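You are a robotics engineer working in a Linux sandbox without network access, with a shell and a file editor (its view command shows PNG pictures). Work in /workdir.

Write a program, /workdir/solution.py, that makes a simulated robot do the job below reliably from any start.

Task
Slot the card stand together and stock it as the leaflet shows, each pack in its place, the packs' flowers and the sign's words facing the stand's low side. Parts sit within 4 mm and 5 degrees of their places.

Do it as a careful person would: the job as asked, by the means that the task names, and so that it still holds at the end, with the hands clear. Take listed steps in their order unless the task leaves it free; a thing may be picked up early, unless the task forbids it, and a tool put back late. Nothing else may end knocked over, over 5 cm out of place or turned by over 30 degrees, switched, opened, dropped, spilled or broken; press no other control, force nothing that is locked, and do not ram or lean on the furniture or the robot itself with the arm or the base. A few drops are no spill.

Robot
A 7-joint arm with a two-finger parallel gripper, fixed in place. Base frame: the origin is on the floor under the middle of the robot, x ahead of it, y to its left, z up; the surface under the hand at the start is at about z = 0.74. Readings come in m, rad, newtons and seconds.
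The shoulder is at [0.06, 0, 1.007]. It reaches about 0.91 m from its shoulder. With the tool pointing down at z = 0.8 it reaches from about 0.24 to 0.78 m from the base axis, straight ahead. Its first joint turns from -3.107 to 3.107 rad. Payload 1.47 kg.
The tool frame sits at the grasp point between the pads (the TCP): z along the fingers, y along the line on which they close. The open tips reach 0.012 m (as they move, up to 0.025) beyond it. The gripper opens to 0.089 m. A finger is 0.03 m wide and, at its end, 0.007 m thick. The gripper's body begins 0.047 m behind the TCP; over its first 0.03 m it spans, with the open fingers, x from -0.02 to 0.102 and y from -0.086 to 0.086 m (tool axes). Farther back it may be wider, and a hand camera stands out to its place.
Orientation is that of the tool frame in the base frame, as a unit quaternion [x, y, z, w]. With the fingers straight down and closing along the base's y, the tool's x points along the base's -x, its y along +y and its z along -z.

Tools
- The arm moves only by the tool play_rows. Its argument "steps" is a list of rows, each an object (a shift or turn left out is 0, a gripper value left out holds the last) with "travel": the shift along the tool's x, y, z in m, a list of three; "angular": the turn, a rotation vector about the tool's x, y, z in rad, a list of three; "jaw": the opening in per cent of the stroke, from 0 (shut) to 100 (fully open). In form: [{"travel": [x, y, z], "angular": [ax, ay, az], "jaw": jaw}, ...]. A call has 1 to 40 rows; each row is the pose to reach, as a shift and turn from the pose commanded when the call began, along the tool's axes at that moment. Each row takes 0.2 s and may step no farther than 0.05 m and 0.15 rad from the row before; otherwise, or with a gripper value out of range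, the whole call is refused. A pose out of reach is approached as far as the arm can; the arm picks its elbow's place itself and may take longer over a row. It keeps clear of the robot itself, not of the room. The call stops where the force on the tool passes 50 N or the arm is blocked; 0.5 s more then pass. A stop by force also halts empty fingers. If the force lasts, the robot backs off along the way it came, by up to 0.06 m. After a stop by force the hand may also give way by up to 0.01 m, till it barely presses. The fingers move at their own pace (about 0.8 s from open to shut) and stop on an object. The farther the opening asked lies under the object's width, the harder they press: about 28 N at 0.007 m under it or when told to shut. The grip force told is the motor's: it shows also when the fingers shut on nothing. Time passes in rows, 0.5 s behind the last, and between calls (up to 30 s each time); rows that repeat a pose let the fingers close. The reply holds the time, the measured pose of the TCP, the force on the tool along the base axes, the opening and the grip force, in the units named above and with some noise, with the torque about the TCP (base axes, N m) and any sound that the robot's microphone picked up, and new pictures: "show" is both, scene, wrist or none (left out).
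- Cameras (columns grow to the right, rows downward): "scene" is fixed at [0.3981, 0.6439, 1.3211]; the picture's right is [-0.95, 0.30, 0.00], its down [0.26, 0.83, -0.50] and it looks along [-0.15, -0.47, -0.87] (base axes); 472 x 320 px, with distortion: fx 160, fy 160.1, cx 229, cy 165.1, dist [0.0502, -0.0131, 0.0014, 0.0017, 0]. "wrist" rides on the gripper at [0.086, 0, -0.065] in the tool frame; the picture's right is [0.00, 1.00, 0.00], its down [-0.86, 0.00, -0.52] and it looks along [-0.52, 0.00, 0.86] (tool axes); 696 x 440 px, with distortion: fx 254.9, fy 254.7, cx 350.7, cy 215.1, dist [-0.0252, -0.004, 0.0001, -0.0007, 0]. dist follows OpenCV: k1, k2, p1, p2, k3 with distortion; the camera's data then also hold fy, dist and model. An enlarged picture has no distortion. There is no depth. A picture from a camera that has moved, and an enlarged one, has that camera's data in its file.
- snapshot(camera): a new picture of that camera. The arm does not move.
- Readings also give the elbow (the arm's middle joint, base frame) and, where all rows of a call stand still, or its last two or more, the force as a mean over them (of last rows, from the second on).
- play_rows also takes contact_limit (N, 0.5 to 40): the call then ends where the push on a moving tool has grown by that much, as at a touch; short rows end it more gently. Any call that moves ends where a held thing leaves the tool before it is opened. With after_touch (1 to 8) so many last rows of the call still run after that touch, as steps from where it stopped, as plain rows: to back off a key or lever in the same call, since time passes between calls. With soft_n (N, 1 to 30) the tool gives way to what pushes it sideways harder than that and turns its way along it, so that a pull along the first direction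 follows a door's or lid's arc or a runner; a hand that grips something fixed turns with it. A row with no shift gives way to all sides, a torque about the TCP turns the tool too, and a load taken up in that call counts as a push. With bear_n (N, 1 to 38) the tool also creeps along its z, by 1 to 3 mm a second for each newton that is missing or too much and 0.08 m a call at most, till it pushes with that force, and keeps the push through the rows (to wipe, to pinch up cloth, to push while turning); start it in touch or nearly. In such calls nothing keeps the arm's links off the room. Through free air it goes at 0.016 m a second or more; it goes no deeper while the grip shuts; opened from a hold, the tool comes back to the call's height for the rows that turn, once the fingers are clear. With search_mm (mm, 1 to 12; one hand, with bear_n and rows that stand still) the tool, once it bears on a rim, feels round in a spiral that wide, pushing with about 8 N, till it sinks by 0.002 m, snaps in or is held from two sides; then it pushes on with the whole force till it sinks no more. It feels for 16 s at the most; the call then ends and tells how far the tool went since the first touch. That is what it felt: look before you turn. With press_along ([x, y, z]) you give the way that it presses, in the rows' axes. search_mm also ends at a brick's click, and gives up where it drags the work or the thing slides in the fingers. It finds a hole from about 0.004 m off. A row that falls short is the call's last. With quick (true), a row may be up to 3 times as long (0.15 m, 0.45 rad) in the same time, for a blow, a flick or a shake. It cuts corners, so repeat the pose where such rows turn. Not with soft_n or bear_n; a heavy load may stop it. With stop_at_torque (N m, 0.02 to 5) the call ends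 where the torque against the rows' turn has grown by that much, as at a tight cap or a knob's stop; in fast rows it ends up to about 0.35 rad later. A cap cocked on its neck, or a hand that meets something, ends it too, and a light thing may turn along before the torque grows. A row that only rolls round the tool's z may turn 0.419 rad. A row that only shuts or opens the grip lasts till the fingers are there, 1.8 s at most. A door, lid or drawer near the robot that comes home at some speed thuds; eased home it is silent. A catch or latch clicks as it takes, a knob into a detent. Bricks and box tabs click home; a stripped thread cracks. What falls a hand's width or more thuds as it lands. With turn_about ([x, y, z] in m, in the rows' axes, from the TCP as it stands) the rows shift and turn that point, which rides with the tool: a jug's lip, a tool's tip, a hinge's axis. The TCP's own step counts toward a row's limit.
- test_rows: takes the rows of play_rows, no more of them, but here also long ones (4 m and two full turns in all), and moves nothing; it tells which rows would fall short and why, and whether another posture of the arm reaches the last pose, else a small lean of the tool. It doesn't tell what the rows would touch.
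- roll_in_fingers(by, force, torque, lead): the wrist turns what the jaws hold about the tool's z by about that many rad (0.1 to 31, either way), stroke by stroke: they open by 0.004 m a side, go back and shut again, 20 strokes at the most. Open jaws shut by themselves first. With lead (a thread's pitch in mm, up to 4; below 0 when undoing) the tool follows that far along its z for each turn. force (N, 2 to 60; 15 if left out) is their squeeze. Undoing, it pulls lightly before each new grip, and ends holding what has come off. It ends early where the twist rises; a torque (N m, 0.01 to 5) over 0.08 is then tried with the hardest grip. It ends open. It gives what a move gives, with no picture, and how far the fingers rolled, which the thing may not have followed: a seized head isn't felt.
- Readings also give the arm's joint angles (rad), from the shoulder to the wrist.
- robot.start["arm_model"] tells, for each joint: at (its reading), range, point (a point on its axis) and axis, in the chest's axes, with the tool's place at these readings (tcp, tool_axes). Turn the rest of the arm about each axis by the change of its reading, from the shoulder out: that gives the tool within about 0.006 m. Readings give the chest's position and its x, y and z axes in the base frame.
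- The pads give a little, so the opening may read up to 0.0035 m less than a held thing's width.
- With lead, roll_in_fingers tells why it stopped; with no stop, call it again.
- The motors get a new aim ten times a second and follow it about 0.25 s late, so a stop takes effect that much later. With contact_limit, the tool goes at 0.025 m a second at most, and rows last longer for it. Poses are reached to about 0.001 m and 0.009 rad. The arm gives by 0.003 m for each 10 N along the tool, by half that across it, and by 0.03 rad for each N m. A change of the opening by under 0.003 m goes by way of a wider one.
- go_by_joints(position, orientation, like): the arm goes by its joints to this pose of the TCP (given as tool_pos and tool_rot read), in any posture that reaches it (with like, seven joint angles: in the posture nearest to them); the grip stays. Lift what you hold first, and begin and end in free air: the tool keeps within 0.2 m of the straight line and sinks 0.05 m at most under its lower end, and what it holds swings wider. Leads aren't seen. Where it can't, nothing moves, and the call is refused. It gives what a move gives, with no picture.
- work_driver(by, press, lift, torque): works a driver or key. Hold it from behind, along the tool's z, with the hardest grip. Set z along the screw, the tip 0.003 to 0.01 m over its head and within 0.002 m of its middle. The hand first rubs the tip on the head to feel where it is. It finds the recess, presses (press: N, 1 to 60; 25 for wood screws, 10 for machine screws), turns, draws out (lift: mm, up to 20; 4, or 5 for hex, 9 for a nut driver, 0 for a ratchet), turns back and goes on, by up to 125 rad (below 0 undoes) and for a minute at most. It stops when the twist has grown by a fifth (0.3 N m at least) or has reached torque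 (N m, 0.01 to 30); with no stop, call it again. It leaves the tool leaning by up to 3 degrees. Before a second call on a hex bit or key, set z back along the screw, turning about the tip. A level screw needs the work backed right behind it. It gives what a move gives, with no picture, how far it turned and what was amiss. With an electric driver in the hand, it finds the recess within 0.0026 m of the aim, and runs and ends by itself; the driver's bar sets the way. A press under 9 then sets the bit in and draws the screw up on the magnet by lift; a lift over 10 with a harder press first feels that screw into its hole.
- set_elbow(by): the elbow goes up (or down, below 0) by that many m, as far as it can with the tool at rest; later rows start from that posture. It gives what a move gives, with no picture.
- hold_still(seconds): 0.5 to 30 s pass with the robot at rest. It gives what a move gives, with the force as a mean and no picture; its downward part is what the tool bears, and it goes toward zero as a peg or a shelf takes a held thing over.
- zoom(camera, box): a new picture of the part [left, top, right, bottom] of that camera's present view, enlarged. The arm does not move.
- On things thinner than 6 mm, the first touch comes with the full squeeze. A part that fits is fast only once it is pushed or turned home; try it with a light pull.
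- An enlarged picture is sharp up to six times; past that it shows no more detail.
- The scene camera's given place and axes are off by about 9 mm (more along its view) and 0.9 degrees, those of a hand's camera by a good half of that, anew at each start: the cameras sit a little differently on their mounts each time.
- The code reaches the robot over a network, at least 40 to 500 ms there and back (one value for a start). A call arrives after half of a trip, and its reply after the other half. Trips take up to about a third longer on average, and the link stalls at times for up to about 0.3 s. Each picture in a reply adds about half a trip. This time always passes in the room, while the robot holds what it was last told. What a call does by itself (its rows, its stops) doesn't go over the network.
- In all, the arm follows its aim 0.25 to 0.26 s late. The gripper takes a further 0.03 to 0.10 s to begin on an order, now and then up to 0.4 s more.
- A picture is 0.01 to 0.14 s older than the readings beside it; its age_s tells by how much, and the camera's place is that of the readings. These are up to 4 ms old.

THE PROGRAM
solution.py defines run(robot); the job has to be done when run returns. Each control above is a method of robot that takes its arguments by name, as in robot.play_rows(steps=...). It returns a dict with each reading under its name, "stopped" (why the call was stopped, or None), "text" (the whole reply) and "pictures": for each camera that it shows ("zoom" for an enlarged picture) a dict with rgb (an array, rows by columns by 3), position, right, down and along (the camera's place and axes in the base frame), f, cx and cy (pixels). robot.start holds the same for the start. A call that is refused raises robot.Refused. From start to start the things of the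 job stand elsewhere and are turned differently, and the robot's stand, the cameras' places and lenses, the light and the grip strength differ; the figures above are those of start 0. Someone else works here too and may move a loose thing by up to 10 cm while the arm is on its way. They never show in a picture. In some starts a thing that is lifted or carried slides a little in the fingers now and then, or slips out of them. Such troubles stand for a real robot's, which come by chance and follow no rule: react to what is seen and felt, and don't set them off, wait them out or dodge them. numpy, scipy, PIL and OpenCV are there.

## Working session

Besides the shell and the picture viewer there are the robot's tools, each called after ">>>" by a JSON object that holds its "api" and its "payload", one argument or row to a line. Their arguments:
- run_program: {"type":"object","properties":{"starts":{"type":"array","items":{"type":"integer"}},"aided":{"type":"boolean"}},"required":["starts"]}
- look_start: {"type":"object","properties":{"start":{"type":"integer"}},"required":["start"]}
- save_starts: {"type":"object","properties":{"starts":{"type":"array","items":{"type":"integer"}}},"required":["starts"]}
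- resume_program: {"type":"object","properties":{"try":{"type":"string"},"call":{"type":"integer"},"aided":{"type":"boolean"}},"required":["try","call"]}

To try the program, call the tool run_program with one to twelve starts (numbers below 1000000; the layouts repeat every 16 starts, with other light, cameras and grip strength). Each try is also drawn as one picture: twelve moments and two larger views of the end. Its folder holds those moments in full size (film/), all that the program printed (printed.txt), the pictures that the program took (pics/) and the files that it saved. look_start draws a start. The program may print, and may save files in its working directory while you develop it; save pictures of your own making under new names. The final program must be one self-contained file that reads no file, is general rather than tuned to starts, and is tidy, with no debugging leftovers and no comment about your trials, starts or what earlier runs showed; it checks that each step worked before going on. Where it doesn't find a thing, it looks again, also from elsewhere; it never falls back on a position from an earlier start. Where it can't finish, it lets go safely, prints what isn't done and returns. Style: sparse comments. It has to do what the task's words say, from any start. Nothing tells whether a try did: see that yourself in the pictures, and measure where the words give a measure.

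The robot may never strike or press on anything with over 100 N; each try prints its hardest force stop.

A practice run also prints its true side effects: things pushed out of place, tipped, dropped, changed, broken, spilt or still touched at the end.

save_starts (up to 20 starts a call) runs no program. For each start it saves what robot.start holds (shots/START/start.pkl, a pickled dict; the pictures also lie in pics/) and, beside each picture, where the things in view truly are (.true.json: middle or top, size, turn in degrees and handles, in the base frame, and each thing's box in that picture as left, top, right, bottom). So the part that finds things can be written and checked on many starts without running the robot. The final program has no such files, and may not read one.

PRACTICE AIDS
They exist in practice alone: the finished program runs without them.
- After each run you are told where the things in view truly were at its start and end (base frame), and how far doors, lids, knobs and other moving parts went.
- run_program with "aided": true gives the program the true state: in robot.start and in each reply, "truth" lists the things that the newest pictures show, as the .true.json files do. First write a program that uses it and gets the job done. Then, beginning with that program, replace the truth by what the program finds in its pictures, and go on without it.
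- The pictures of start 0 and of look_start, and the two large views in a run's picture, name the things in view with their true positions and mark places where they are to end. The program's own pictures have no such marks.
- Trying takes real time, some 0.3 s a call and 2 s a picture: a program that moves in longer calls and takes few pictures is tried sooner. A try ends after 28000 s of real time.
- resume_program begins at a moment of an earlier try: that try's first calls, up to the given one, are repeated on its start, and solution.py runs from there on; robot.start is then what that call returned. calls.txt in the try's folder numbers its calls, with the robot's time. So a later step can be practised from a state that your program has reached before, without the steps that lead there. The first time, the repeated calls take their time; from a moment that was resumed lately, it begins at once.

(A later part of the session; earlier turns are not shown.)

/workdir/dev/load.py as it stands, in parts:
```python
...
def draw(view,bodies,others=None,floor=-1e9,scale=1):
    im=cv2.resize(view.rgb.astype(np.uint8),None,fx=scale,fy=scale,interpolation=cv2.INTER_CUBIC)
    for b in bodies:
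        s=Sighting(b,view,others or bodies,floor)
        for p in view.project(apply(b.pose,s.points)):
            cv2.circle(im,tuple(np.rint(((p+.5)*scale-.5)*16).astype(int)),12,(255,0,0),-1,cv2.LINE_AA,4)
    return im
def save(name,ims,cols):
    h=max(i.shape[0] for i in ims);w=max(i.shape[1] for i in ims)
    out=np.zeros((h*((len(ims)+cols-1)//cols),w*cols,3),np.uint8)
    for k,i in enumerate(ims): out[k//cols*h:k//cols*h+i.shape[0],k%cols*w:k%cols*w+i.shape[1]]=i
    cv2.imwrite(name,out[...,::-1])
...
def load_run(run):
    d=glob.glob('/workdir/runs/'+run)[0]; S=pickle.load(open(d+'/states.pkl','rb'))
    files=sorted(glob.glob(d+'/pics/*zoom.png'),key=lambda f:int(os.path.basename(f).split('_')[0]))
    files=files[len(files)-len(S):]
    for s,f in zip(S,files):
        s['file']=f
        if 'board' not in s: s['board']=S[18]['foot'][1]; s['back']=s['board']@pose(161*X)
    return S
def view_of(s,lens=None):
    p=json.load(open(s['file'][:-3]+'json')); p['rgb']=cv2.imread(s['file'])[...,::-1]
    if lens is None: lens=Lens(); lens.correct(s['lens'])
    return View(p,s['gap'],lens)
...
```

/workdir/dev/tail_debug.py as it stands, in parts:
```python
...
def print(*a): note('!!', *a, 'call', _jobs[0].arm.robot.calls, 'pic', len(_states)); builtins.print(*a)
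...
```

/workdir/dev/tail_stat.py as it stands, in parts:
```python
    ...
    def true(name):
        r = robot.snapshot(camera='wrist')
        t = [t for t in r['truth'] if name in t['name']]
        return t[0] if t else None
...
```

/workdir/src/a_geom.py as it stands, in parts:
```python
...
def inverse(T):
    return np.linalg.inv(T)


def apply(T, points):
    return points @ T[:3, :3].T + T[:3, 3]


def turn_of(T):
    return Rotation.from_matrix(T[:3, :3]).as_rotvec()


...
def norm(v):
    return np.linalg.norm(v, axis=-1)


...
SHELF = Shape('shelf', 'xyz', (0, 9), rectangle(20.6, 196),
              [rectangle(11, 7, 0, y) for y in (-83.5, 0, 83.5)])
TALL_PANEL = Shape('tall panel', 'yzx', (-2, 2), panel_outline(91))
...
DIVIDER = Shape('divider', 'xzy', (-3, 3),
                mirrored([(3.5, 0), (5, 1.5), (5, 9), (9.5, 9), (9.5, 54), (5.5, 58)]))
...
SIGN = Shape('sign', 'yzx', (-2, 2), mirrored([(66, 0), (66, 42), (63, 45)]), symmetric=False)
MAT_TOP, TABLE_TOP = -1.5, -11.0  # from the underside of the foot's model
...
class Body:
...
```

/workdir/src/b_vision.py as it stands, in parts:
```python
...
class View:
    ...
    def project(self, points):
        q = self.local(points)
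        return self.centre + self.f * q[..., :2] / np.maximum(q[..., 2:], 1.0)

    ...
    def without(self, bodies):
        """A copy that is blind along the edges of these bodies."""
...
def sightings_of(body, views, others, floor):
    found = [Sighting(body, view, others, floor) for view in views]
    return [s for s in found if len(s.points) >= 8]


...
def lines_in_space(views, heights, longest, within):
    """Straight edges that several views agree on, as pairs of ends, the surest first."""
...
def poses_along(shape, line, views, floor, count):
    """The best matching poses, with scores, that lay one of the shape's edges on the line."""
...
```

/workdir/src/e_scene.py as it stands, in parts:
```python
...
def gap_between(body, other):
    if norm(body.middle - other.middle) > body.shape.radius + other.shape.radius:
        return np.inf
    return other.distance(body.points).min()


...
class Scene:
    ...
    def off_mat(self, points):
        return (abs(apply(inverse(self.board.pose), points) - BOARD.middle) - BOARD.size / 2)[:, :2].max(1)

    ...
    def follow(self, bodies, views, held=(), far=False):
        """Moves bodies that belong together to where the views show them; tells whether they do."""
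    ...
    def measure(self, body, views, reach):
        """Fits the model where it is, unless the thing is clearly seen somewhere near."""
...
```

```bash
cd /workdir && ls; ls dev; ls tries | tail -30; cat dev/links.py; cat dev/pics.py; cat dev/lg.sh dev/rep.sh
```

```text
d0
dev
pics
runs
shots
solution.py
src
start0
build.sh
cal0.py
clr.py
ed.py
gs.py
lay.py
lg.sh
lib0.py
links.py
load.py
meas.py
mont.py
pairs.py
pics.py
plan_test.py
rep.sh
replay_survey.py
slip.py
t.py
tail_debug.py
tail_exp.py
tail_stand.py
tail_stat.py
tail_survey.py
watch_test.py
exec(open('/workdir/dev/load.py').read())
import ast,re
def replies(run):
    out={}
    for l in open('/workdir/runs/%s/replies.txt'%run):
        m=re.match(r"(\d+) (\w+) (\[.*?\]) \d+ (\{.*\}) (\[.*\])",l)
        if m: d=ast.literal_eval(m[4]); d['who']=m[3]; d['name']=m[2]; d['extra']=m[5]; out[int(m[1])]=d
    return out
def links(k,joints):
    T,P=np.eye(4),[]
    for axis,point,angle in zip(k.axes,k.points,np.array(joints)-k.rest):
        P.append(apply(T,point)); link=pose(turn=axis*angle); link[:3,3]=point-link[:3,:3]@point; T=T@link
    return np.array(P+[(T@k.tool)[:3,3]])
if __name__=='__main__' and 'links' in sys.argv[0]:
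    run=sys.argv[1]; S=load_run(run); R=replies(run); k=Kinematics.__new__(Kinematics); k.__dict__=S[-1]['kin']; sc=scene_of(S[-1])
    for c in map(int,sys.argv[2:]):
        print(c,R[c]['who'],R[c]['joint angles'],*np.round(apply(inverse(sc.foot.pose),links(k,R[c]['joint angles'])[[3,5,6,7]])).astype(int),R[c]['extra'],str(R[c]['stopped'])[:70])
exec(open('/workdir/dev/load.py').read())
S=load_run(sys.argv[1])
if len(sys.argv)<=4:
    print(*['%d:%s:%s'%(i,'/'.join(s['who'][-3:]).replace('/glances/look_at','').replace('advance/',''),s['call']) for i,s in enumerate(S) if int(sys.argv[2])<=i<=int(sys.argv[3])]); sys.exit()
cols,scale,mark=int(sys.argv[2]),float(sys.argv[3]),int(sys.argv[4]); ims=[]
for i in map(int,sys.argv[5:]):
    s=S[i]; v=view_of(s); B=O=[]
    if mark:
        sc=scene_of(s); B=sc.things; O=sc.bodies
        if s['held']: h=unpack(s['held']); h.pose=v.tool@s['in_hand']; B=B+[h]; O=O+[h]
    ims.append(draw(v,B,O,scale=scale))
save('/tmp/m.png',ims,cols)
#!/bin/bash
# lg.sh RUN from-regex to-regex
sed -n "/$2/,/$3/p" /workdir/runs/$1/log.txt | sed -E 's/ +/ /g; s/\[ /[/g; s/ \]/]/g; s/(\.[0-9])[0-9]+([] ,])/\1\2/2g; s/stopped in row/stop/' | cut -c1-${4:-150}
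#!/bin/bash
sed -n "$2,$3p" /workdir/runs/$1/replies.txt | sed -E "s/'(clock|tool_pos|force|finger_gap|grip_force|joint angles|stopped)': //g; s/None,? ?//g; s/[',]//g; s/play_rows/pr/; s/_new_picture picture//; s/the force on the tool changed.*got//" | cut -c1-${4:-200}ls: cannot access 'tries': No such file or directory
```

```bash
cd /workdir && ls runs | tr '\n' ' '; cat > /tmp/cases.py <<'E'
exec(open('/workdir/dev/load.py').read())
CASES=(('019_start1',range(128,133),DIVIDER),('019_start4',range(236,241),SIGN),('019_start10',range(70,75),SHELF),('015_start6',range(110,115),TALL_PANEL),('019_start12',range(219,223),SIGN))
E
cat > /tmp/f2.py <<'E'
exec(open('/tmp/cases.py').read())
ims=[]
for run,I,sh in CASES:
    S=load_run(run); V=[view_of(S[i]) for i in I]
    ims+=[v.rgb.astype(np.uint8) for v in V[:3]]
save('/tmp/m.png',ims,3)
E
python3 /tmp/f2.py
```

```text
002_start1 003_start0 004_start0 005_start0 006_start0 007_start10 007_start4 007_start6 008_start0 009_start0 010_start0 010_start10 010_start6 011_start0 011_start10 011_start3 011_start6 012_start0 012_start10 012_start3 012_start6 013_start10 013_start16 013_start17 013_start18 013_start19 013_start20 013_start21 013_start3 014_start0 015_start0 015_start16 015_start4 015_start6 016_start16 016_start6 017_start16 018_start16 019_start1 019_start10 019_start11 019_start12 019_start2 019_start3 019_start4 019_start5 019_start6 019_start7 019_start8 019_start9 
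```

View /tmp/m.png

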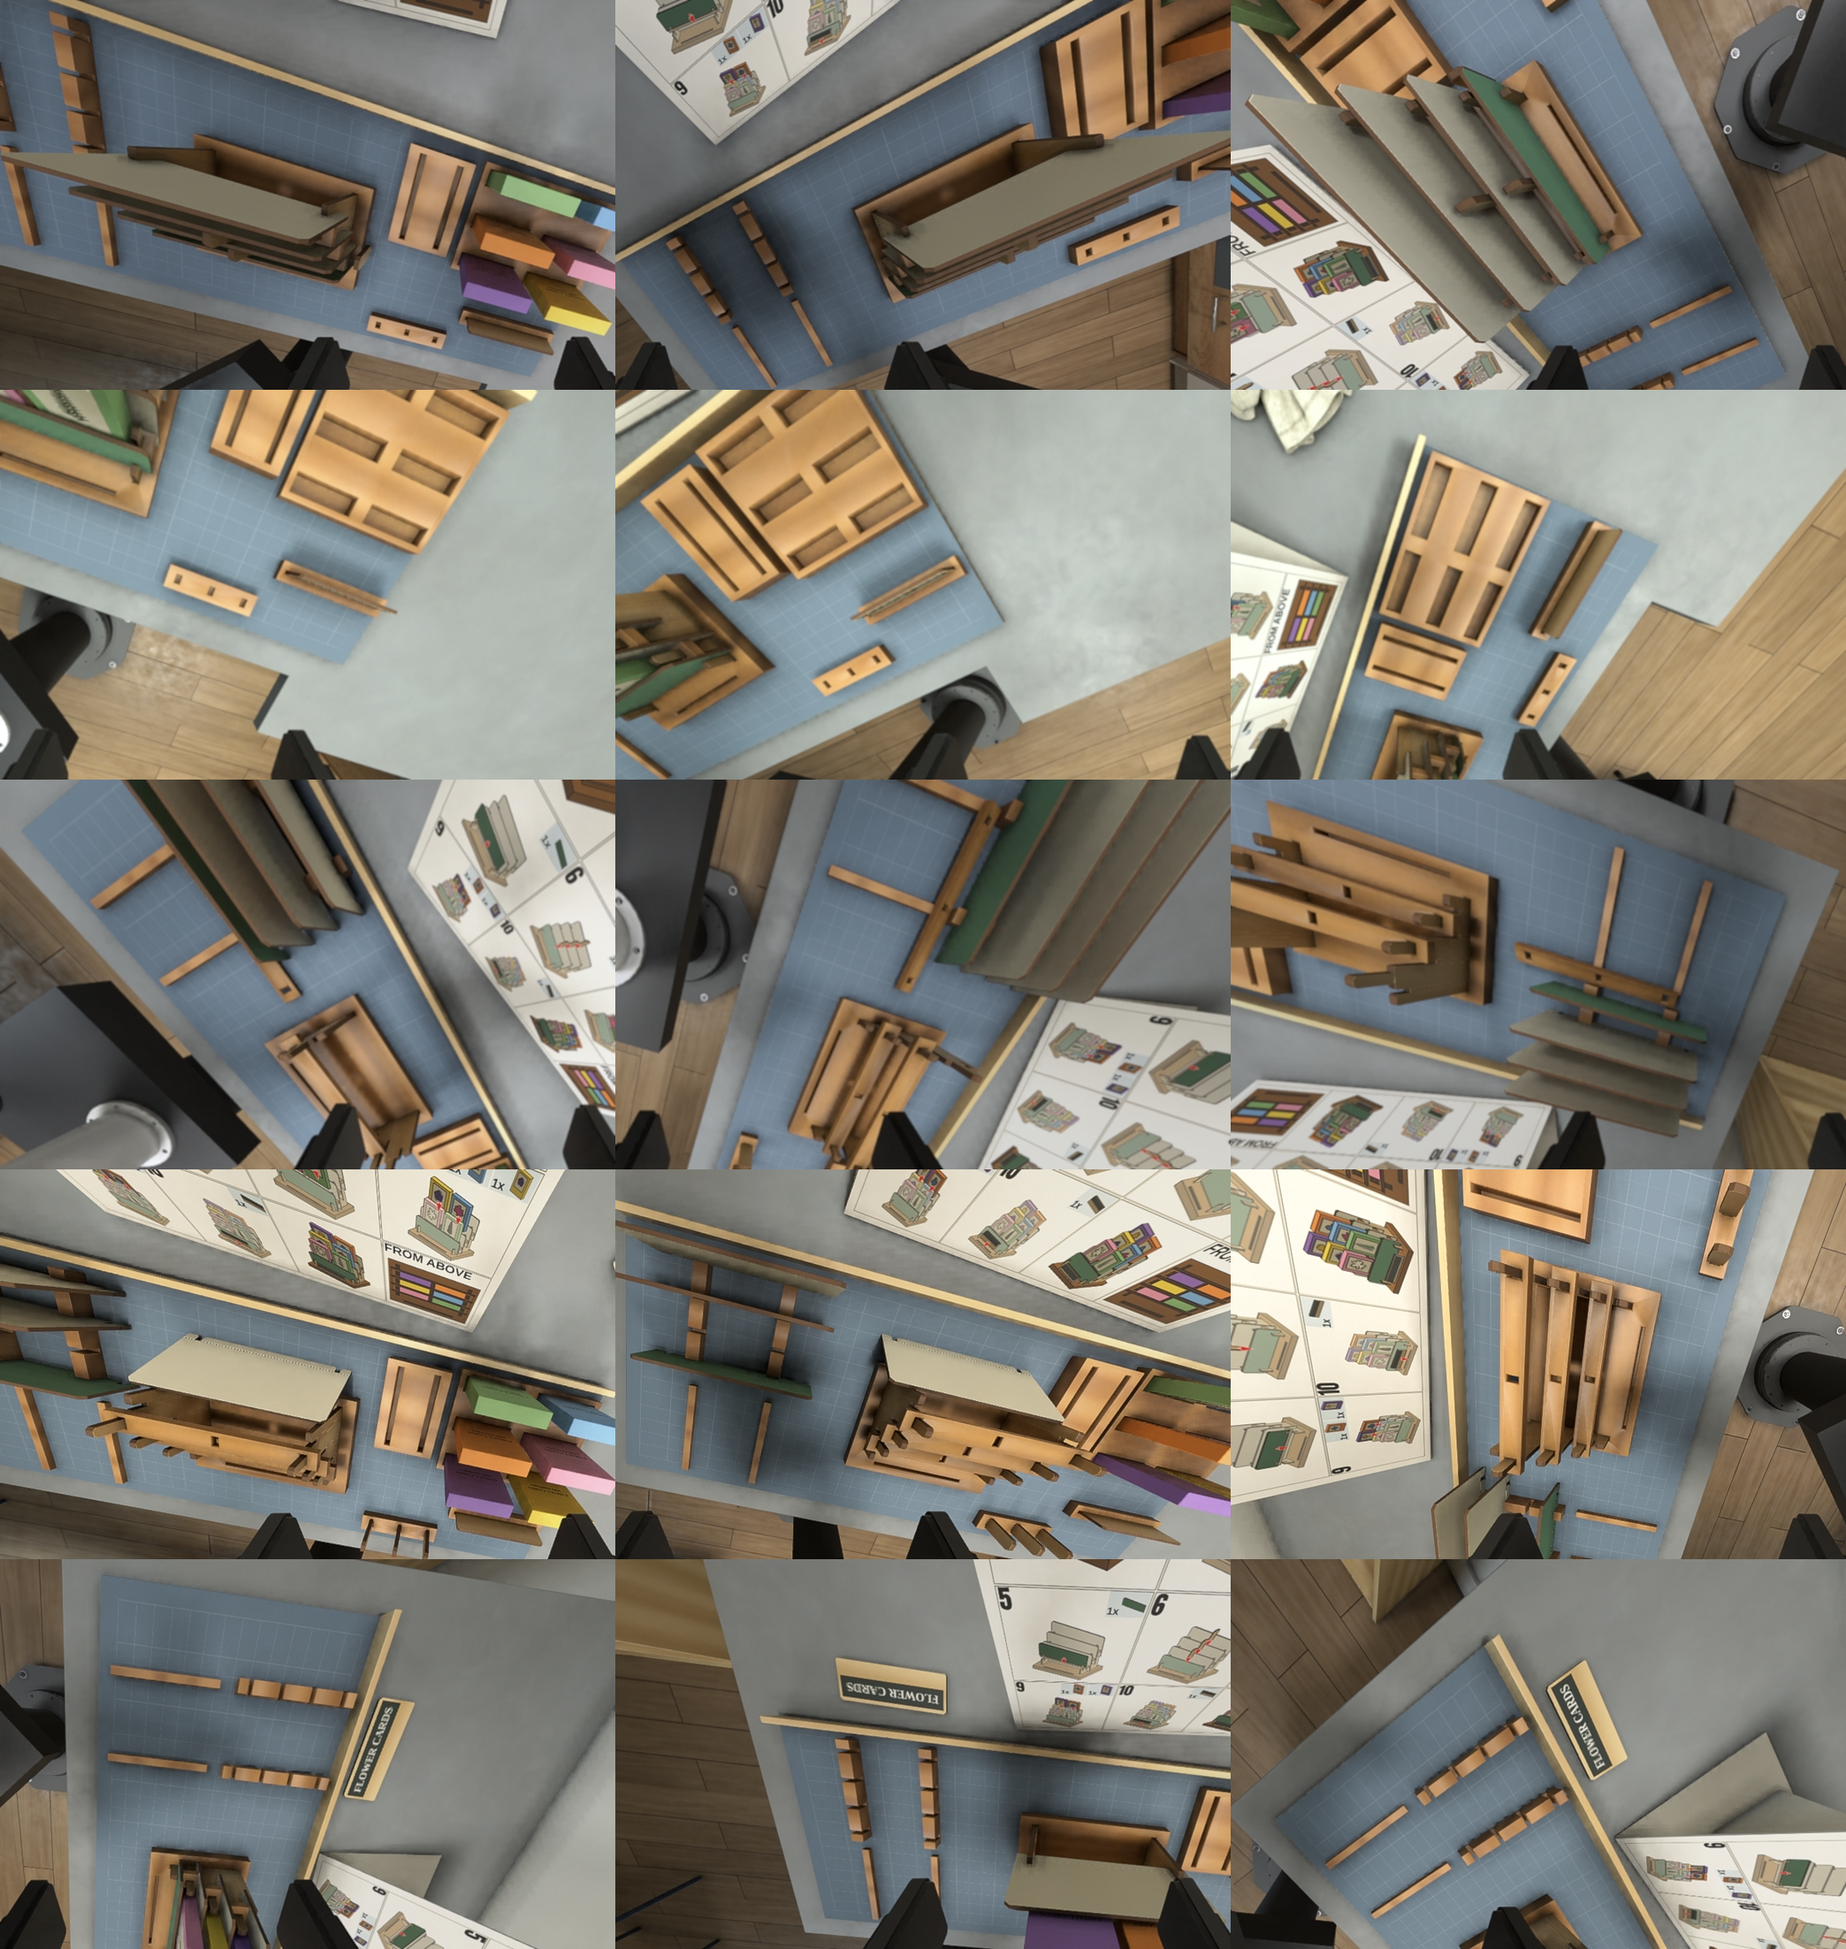

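```bash
cd /workdir && ls shots shots/0 shots/0/pics | tr '\n' ' '; cat > /tmp/l1.py <<'E'
import json,glob,numpy as np
np.set_printoptions(precision=0,suppress=True,linewidth=200)
for s in range(16):
    T={}
    for f in glob.glob(f'/workdir/shots/{s}/pics/*.true.json'):
        d=json.load(open(f)); d=d if isinstance(d,list) else d.get('things',d)
        for t in d: T[t['name']]=t
    if s==0: print(list(T), [t for n,t in T.items() if 'leaf' in n])
    foot=[t for n,t in T.items() if 'foot' in n or 'base' in n]
    if not foot: print(s,'nofoot'); continue
    foot=foot[0]; a=np.radians(foot['turn']); R=np.array([[np.cos(a),-np.sin(a),0],[np.sin(a),np.cos(a),0],[0,0,1]])
    print(s,round(foot['turn']),*['%s %s %s %d;'%(n,(np.array(t['centre'])-foot['centre'])@R*1000,np.array(t['size'])*1000,t.get('turn',0)-foot['turn']) for n,t in T.items() if 'centre' in t and not any(k in n for k in ('pack','shelf','panel','side','divider','sign','foot')) and np.linalg.norm(np.array(t['centre'])-foot['centre'])<0.75])
E
python3 /tmp/l1.py
```

```text
shots: 0 1 10 11 12 13 14 15 2 3 4 5 6 7 8 9  shots/0: pics start.pkl  shots/0/pics: 000_scene.json 000_scene.png 000_scene.true.json 000_wrist.json 000_wrist.png 000_wrist.true.json ['stepped side', 'low panel', 'tall panel', 'stand shelf', 'divider', 'pink card pack', 'green card pack', 'yellow card pack', 'blue card pack'] []
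0 nofoot
1 nofoot
2 nofoot
3 nofoot
4 nofoot
5 nofoot
6 nofoot
7 nofoot
8 nofoot
9 nofoot
10 nofoot
11 nofoot
12 nofoot
13 nofoot
14 nofoot
15 nofoot
```

```bash
cd /workdir && cat > /tmp/l2.py <<'E'
exec(open('/workdir/dev/load.py').read())
ims=[]
for run in ('019_start1','019_start3','019_start4','019_start5','015_start6','019_start10','019_start11','019_start12'):
    S=load_run(run); I=[i for i,s in enumerate(S[:30]) if 'survey' in s['who'] or '<genexpr>' in s['who']]
    print(run,[(i,s['who'][-2]) for i,s in enumerate(S[:20])] if run=='019_start1' else '')
    k=[i for i,s in enumerate(S[:30]) if 'study_foot' in s['who']][0]
    ims+=[cv2.resize(view_of(S[i]).rgb.astype(np.uint8),None,fx=.8,fy=.8,interpolation=cv2.INTER_AREA) for i in (k,)]
    ims+=[cv2.resize(cv2.imread('/workdir/shots/%s/pics/000_scene.png'%run.split('start')[1])[...,::-1],None,fx=1.1,fy=1.1)]
save('/tmp/m.png',ims,4)
E
python3 /tmp/l2.py
```

```text
019_start1 [(0, 'find_kit'), (1, 'study_foot'), (2, 'study_foot'), (3, 'study_foot'), (4, 'study_foot'), (5, 'study_foot'), (6, '<genexpr>'), (7, '<genexpr>'), (8, '<genexpr>'), (9, '<genexpr>'), (10, '<genexpr>'), (11, '<genexpr>'), (12, '<genexpr>'), (13, '<genexpr>'), (14, '<genexpr>'), (15, '<genexpr>'), (16, 'find_kit'), (17, 'advance'), (18, 'advance'), (19, 'pick')]
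019_start3 
019_start4 
019_start5 
015_start6 
019_start10 
019_start11 
019_start12 
```

View /tmp/m.png

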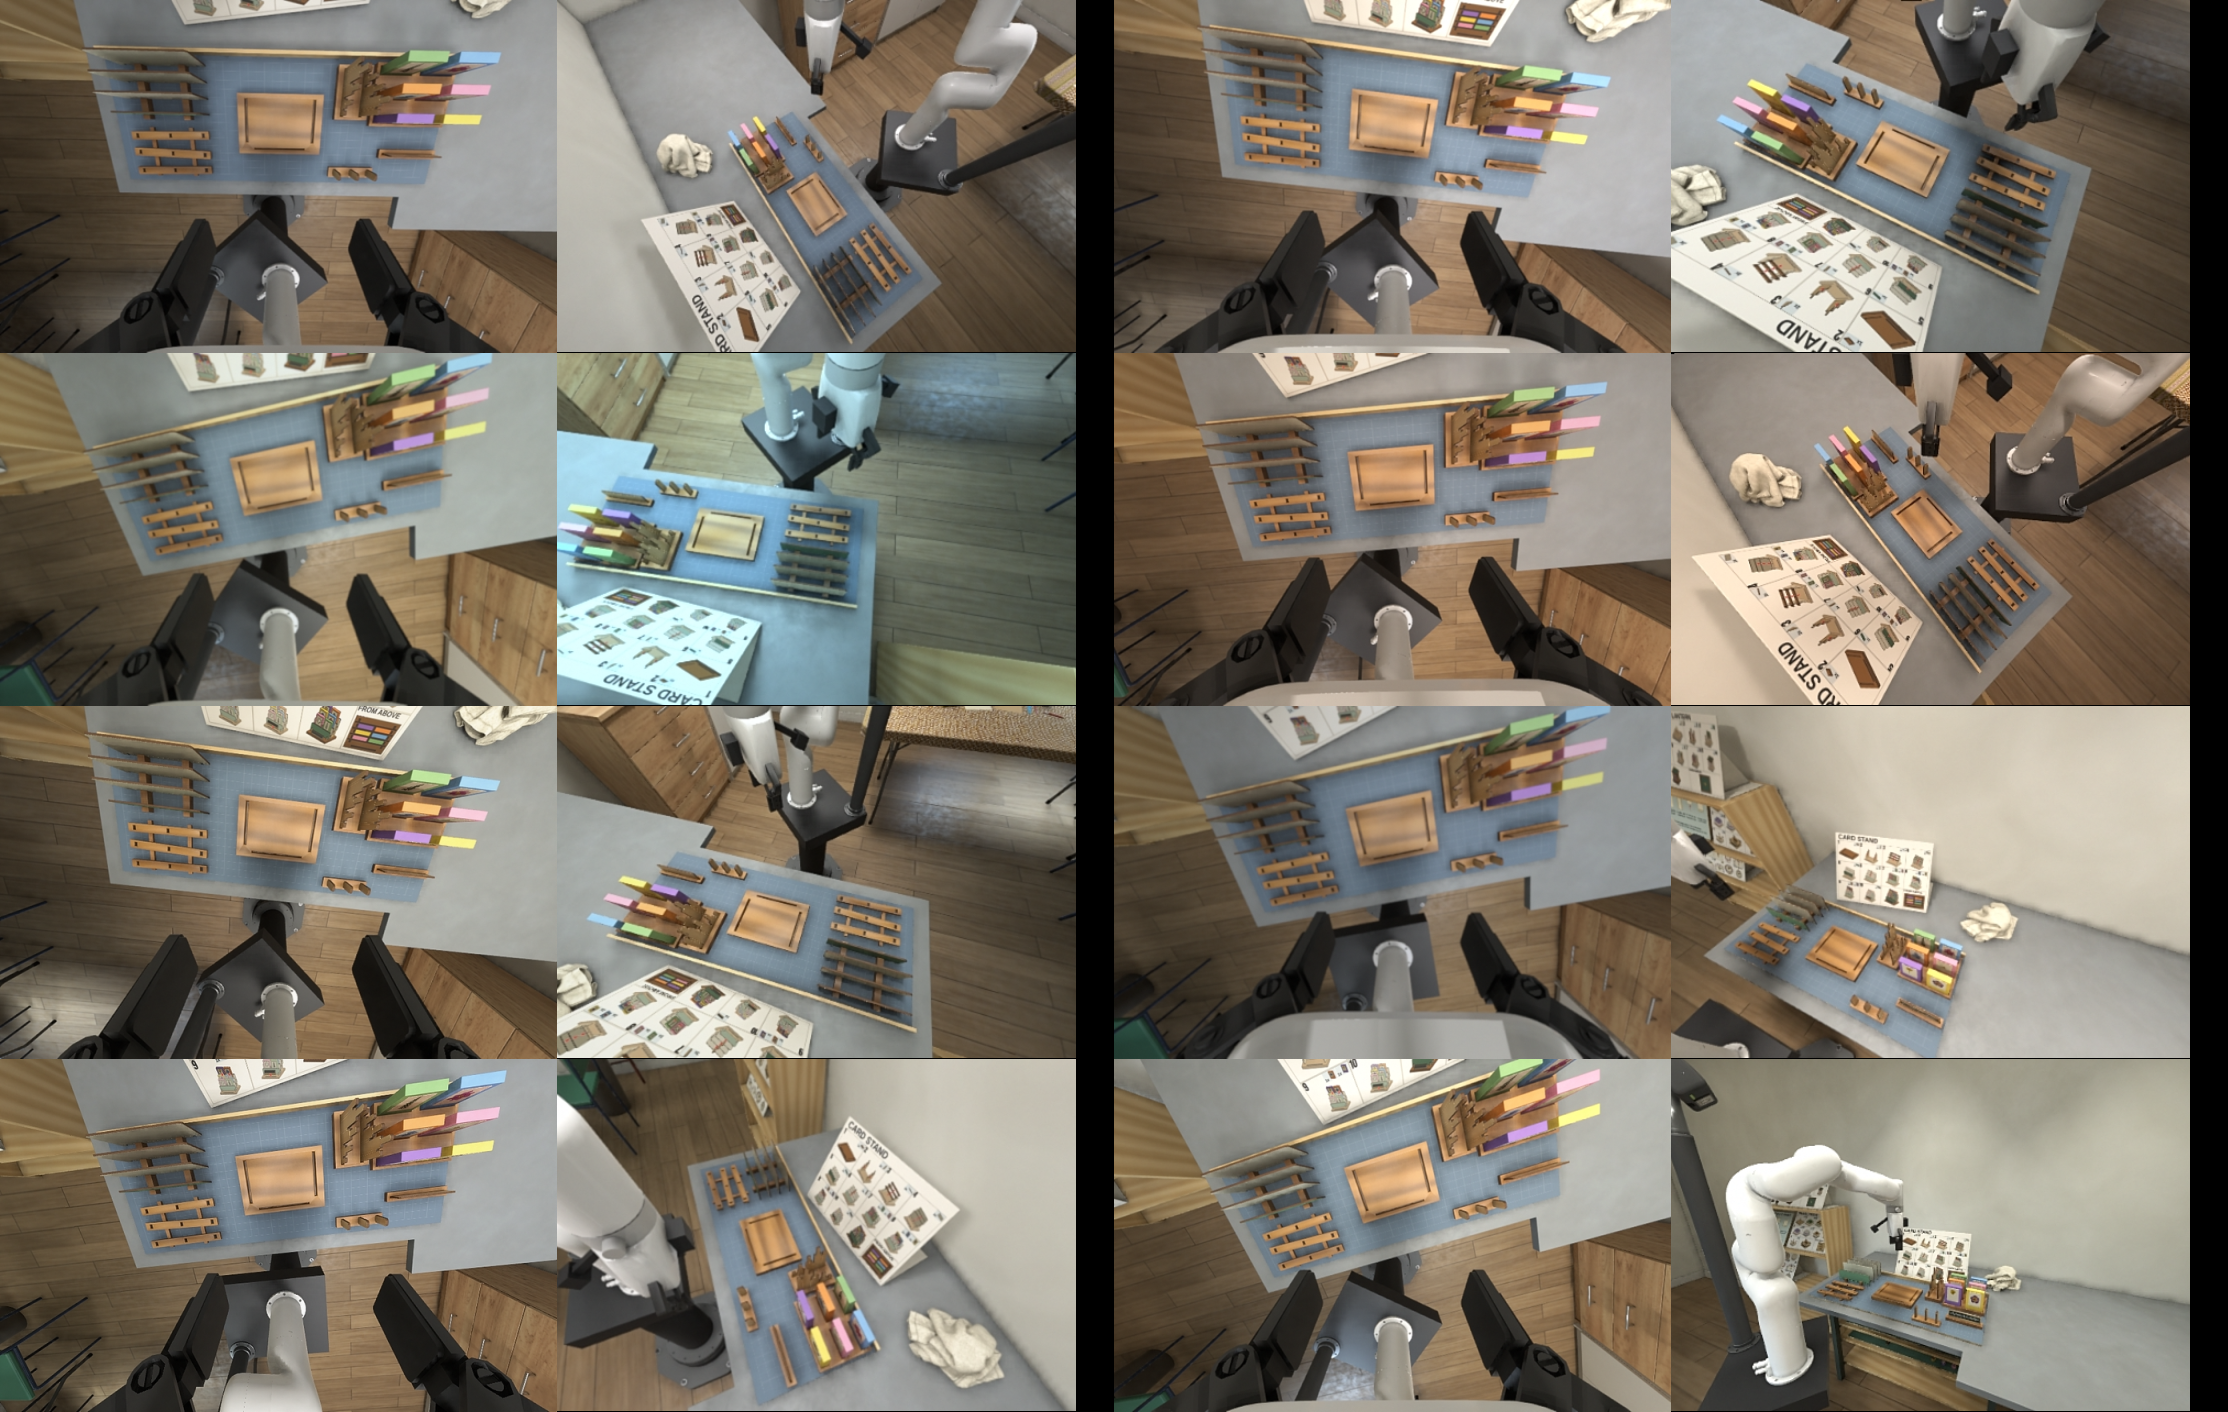

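```bash
cd /workdir && cat > /tmp/f3.py <<'E'
exec(open('/tmp/cases.py').read())
def find_strays(self, shape, views):
    t=time.time()
    blind = [view.without(self.bodies+[self.board]) for view in views]
    lines = lines_in_space(blind, self.level + np.arange(TABLE_TOP, 230, 3), 2 * shape.radius,
                           lambda points: self.off_mat(points) < 130)
    t1=time.time()
    guesses = [guess for line in lines[:60]
               for guess in poses_along(shape, line, blind, self.level + TABLE_TOP - 3, 2)]
    found = []; t2=time.time()
    for k,(sc, T) in enumerate(sorted(guesses, key=lambda guess: -guess[0])[:25]):
        body = Body(shape, T)
        self.measure(body, blind, 2)
        n=sum(len(s.points) for s in sightings_of(body,blind,self.bodies,-1e9))
        found.append((body,k,sc,n,min(gap_between(body,o) for o in self.bodies+[self.board])))
    found.sort(key=lambda f: -f[0].support)
    print('times',t1-t,t2-t1,time.time()-t2,len(lines))
    for b,k,sc,n,g in found[:5]: print('  ',k,round(sc,2),n,round(b.support,2),round(g,1),apply(inverse(self.foot.pose),b.middle),np.degrees(turn_of(inverse(self.foot.pose) @ b.pose)))
    return [f[0] for f in found],blind,lines
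ims=[]
for run,I,sh in CASES:
    S=load_run(run); sc=scene_of(S[I[-1]]); V=[view_of(S[i]) for i in I]
    sc.follow([sc.board]+sc.racks,V); sc.follow(sc.stand,V)
    f,B,L=find_strays(sc,sh,V)
    for v in B[-3:]:
        im=draw(v,f[:1],sc.bodies); 
        for l in L[:60]: cv2.line(im,*[tuple(p) for p in v.project(l).astype(int).tolist()],(0,255,0),1)
        ims.append((im*(.6+.4*v.free[...,None])).astype(np.uint8))
save('/tmp/m.png',ims,3)
E
python3 /tmp/f3.py
```

```text
  board 0.96 [-0.06 -0.09  0.15] [0.   0.   0.02]
  foot 0.94 [-0.09  0.07  0.53] [0.   0.   0.05]
times 1.1982643604278564 0.9951820373535156 5.233303546905518 228
   23 1.3 229 0.63 29.8 [ 256.11 -116.17   19.4 ] [-89.47 -20.55 -10.95]
   22 1.31 239 0.6 29.8 [ 255.76 -116.39   19.58] [-89.77 -18.47 -10.06]
   21 1.31 210 0.58 29.8 [ 254.38 -113.5    19.97] [-77.86 -41.   -26.1 ]
   20 1.31 245 0.58 29.8 [ 247.06 -114.2    26.44] [-88.87 -18.41  -8.45]
   14 1.41 190 0.58 29.8 [ 264.25 -119.46   11.5 ] [-50.07  97.32 104.47]
  board 0.97 [-0.3   0.06 -0.32] [0.   0.   0.02]
  foot 0.93 [ 0.8   0.22 -0.76] [ 0.    0.   -0.01]
times 2.117433547973633 1.1182122230529785 7.909486293792725 306
   6 2.59 440 0.6 -1.0 [ -83.79 -352.97   26.67] [-29.65   1.31 175.42]
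   4 2.61 448 0.59 -0.8 [ -83.55 -354.18   27.18] [-29.92   0.63 175.06]
   8 2.58 411 0.51 1.0 [ -82.77 -353.74   27.63] [  3.15 158.43  -0.83]
   22 2.44 650 0.5 30.0 [-243.86 -301.04  -10.85] [127.52  -4.85 126.76]
   23 2.44 471 0.49 -4.7 [ -72.66 -353.18   14.17] [171.8   -3.51  52.34]
  board 0.9 [ 0.06  0.15 -0.01] [0.   0.   0.02]
  foot 0.94 [ 0.12 -0.09 -0.1 ] [ 0.    0.   -0.05]
times 3.2399165630340576 1.0239412784576416 12.09131121635437 310
   1 3.2 758 0.89 -0.6 [-12.72 233.85   7.01] [ 0.31 23.73  0.2 ]
   0 3.2 782 0.81 -2.5 [-13.42 233.74   5.4 ] [   2.06    0.49 -179.84]
   2 2.79 743 0.51 29.8 [241.07  -2.91   5.63] [  9.08 -89.88   9.4 ]
   3 2.79 743 0.51 29.8 [241.07  -2.91   5.63] [ 121.23   12.25 -120.75]
   4 2.73 746 0.51 29.8 [242.04  -5.67   5.23] [  9.14 -89.72   9.39]
  board 0.97 [-0.03 -0.07  0.18] [0. 0. 0.]
  foot 0.81 [0.31 0.18 0.88] [ 0.    0.   -0.15]
times 3.166921854019165 1.3637816905975342 12.66576099395752 311
   23 2.89 1067 0.74 29.8 [222.88  79.72  34.85] [-172.4     6.5    49.46]
   22 2.89 1061 0.73 29.8 [223.71  80.23  33.97] [-171.96    5.33   49.54]
   10 3.17 1260 0.73 29.5 [217.08 -20.61  34.33] [  -4.09 -147.8    -1.73]
   14 3.1 1270 0.73 29.8 [217.94 -19.99  37.78] [-174.39    5.05   40.57]
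   7 3.21 1257 0.73 28.8 [216.89 -20.76  34.63] [-171.38    5.07   49.95]
  board 0.96 [-0.24  0.04 -0.24] [ 0.    0.   -0.01]
  foot 0.95 [-0.6   0.11  0.06] [ 0.    0.   -0.07]
times 1.402397871017456 0.9068822860717773 8.359355688095093 215
   22 4.0 567 0.88 23.5 [204.99 275.98  -8.33] [ -2.48 -92.58  -0.42]
   10 4.08 567 0.87 23.5 [205.07 276.18  -8.61] [-129.48    3.34  124.22]
   12 4.06 538 0.87 24.2 [205.5  276.55  -9.27] [ 0.64 87.15 -1.82]
   19 4.03 538 0.87 24.0 [205.36 276.31  -9.02] [123.24  -1.05 128.95]
   13 4.06 538 0.86 24.0 [205.42 276.51  -9.16] [ 0.68 87.29 -1.88]
```

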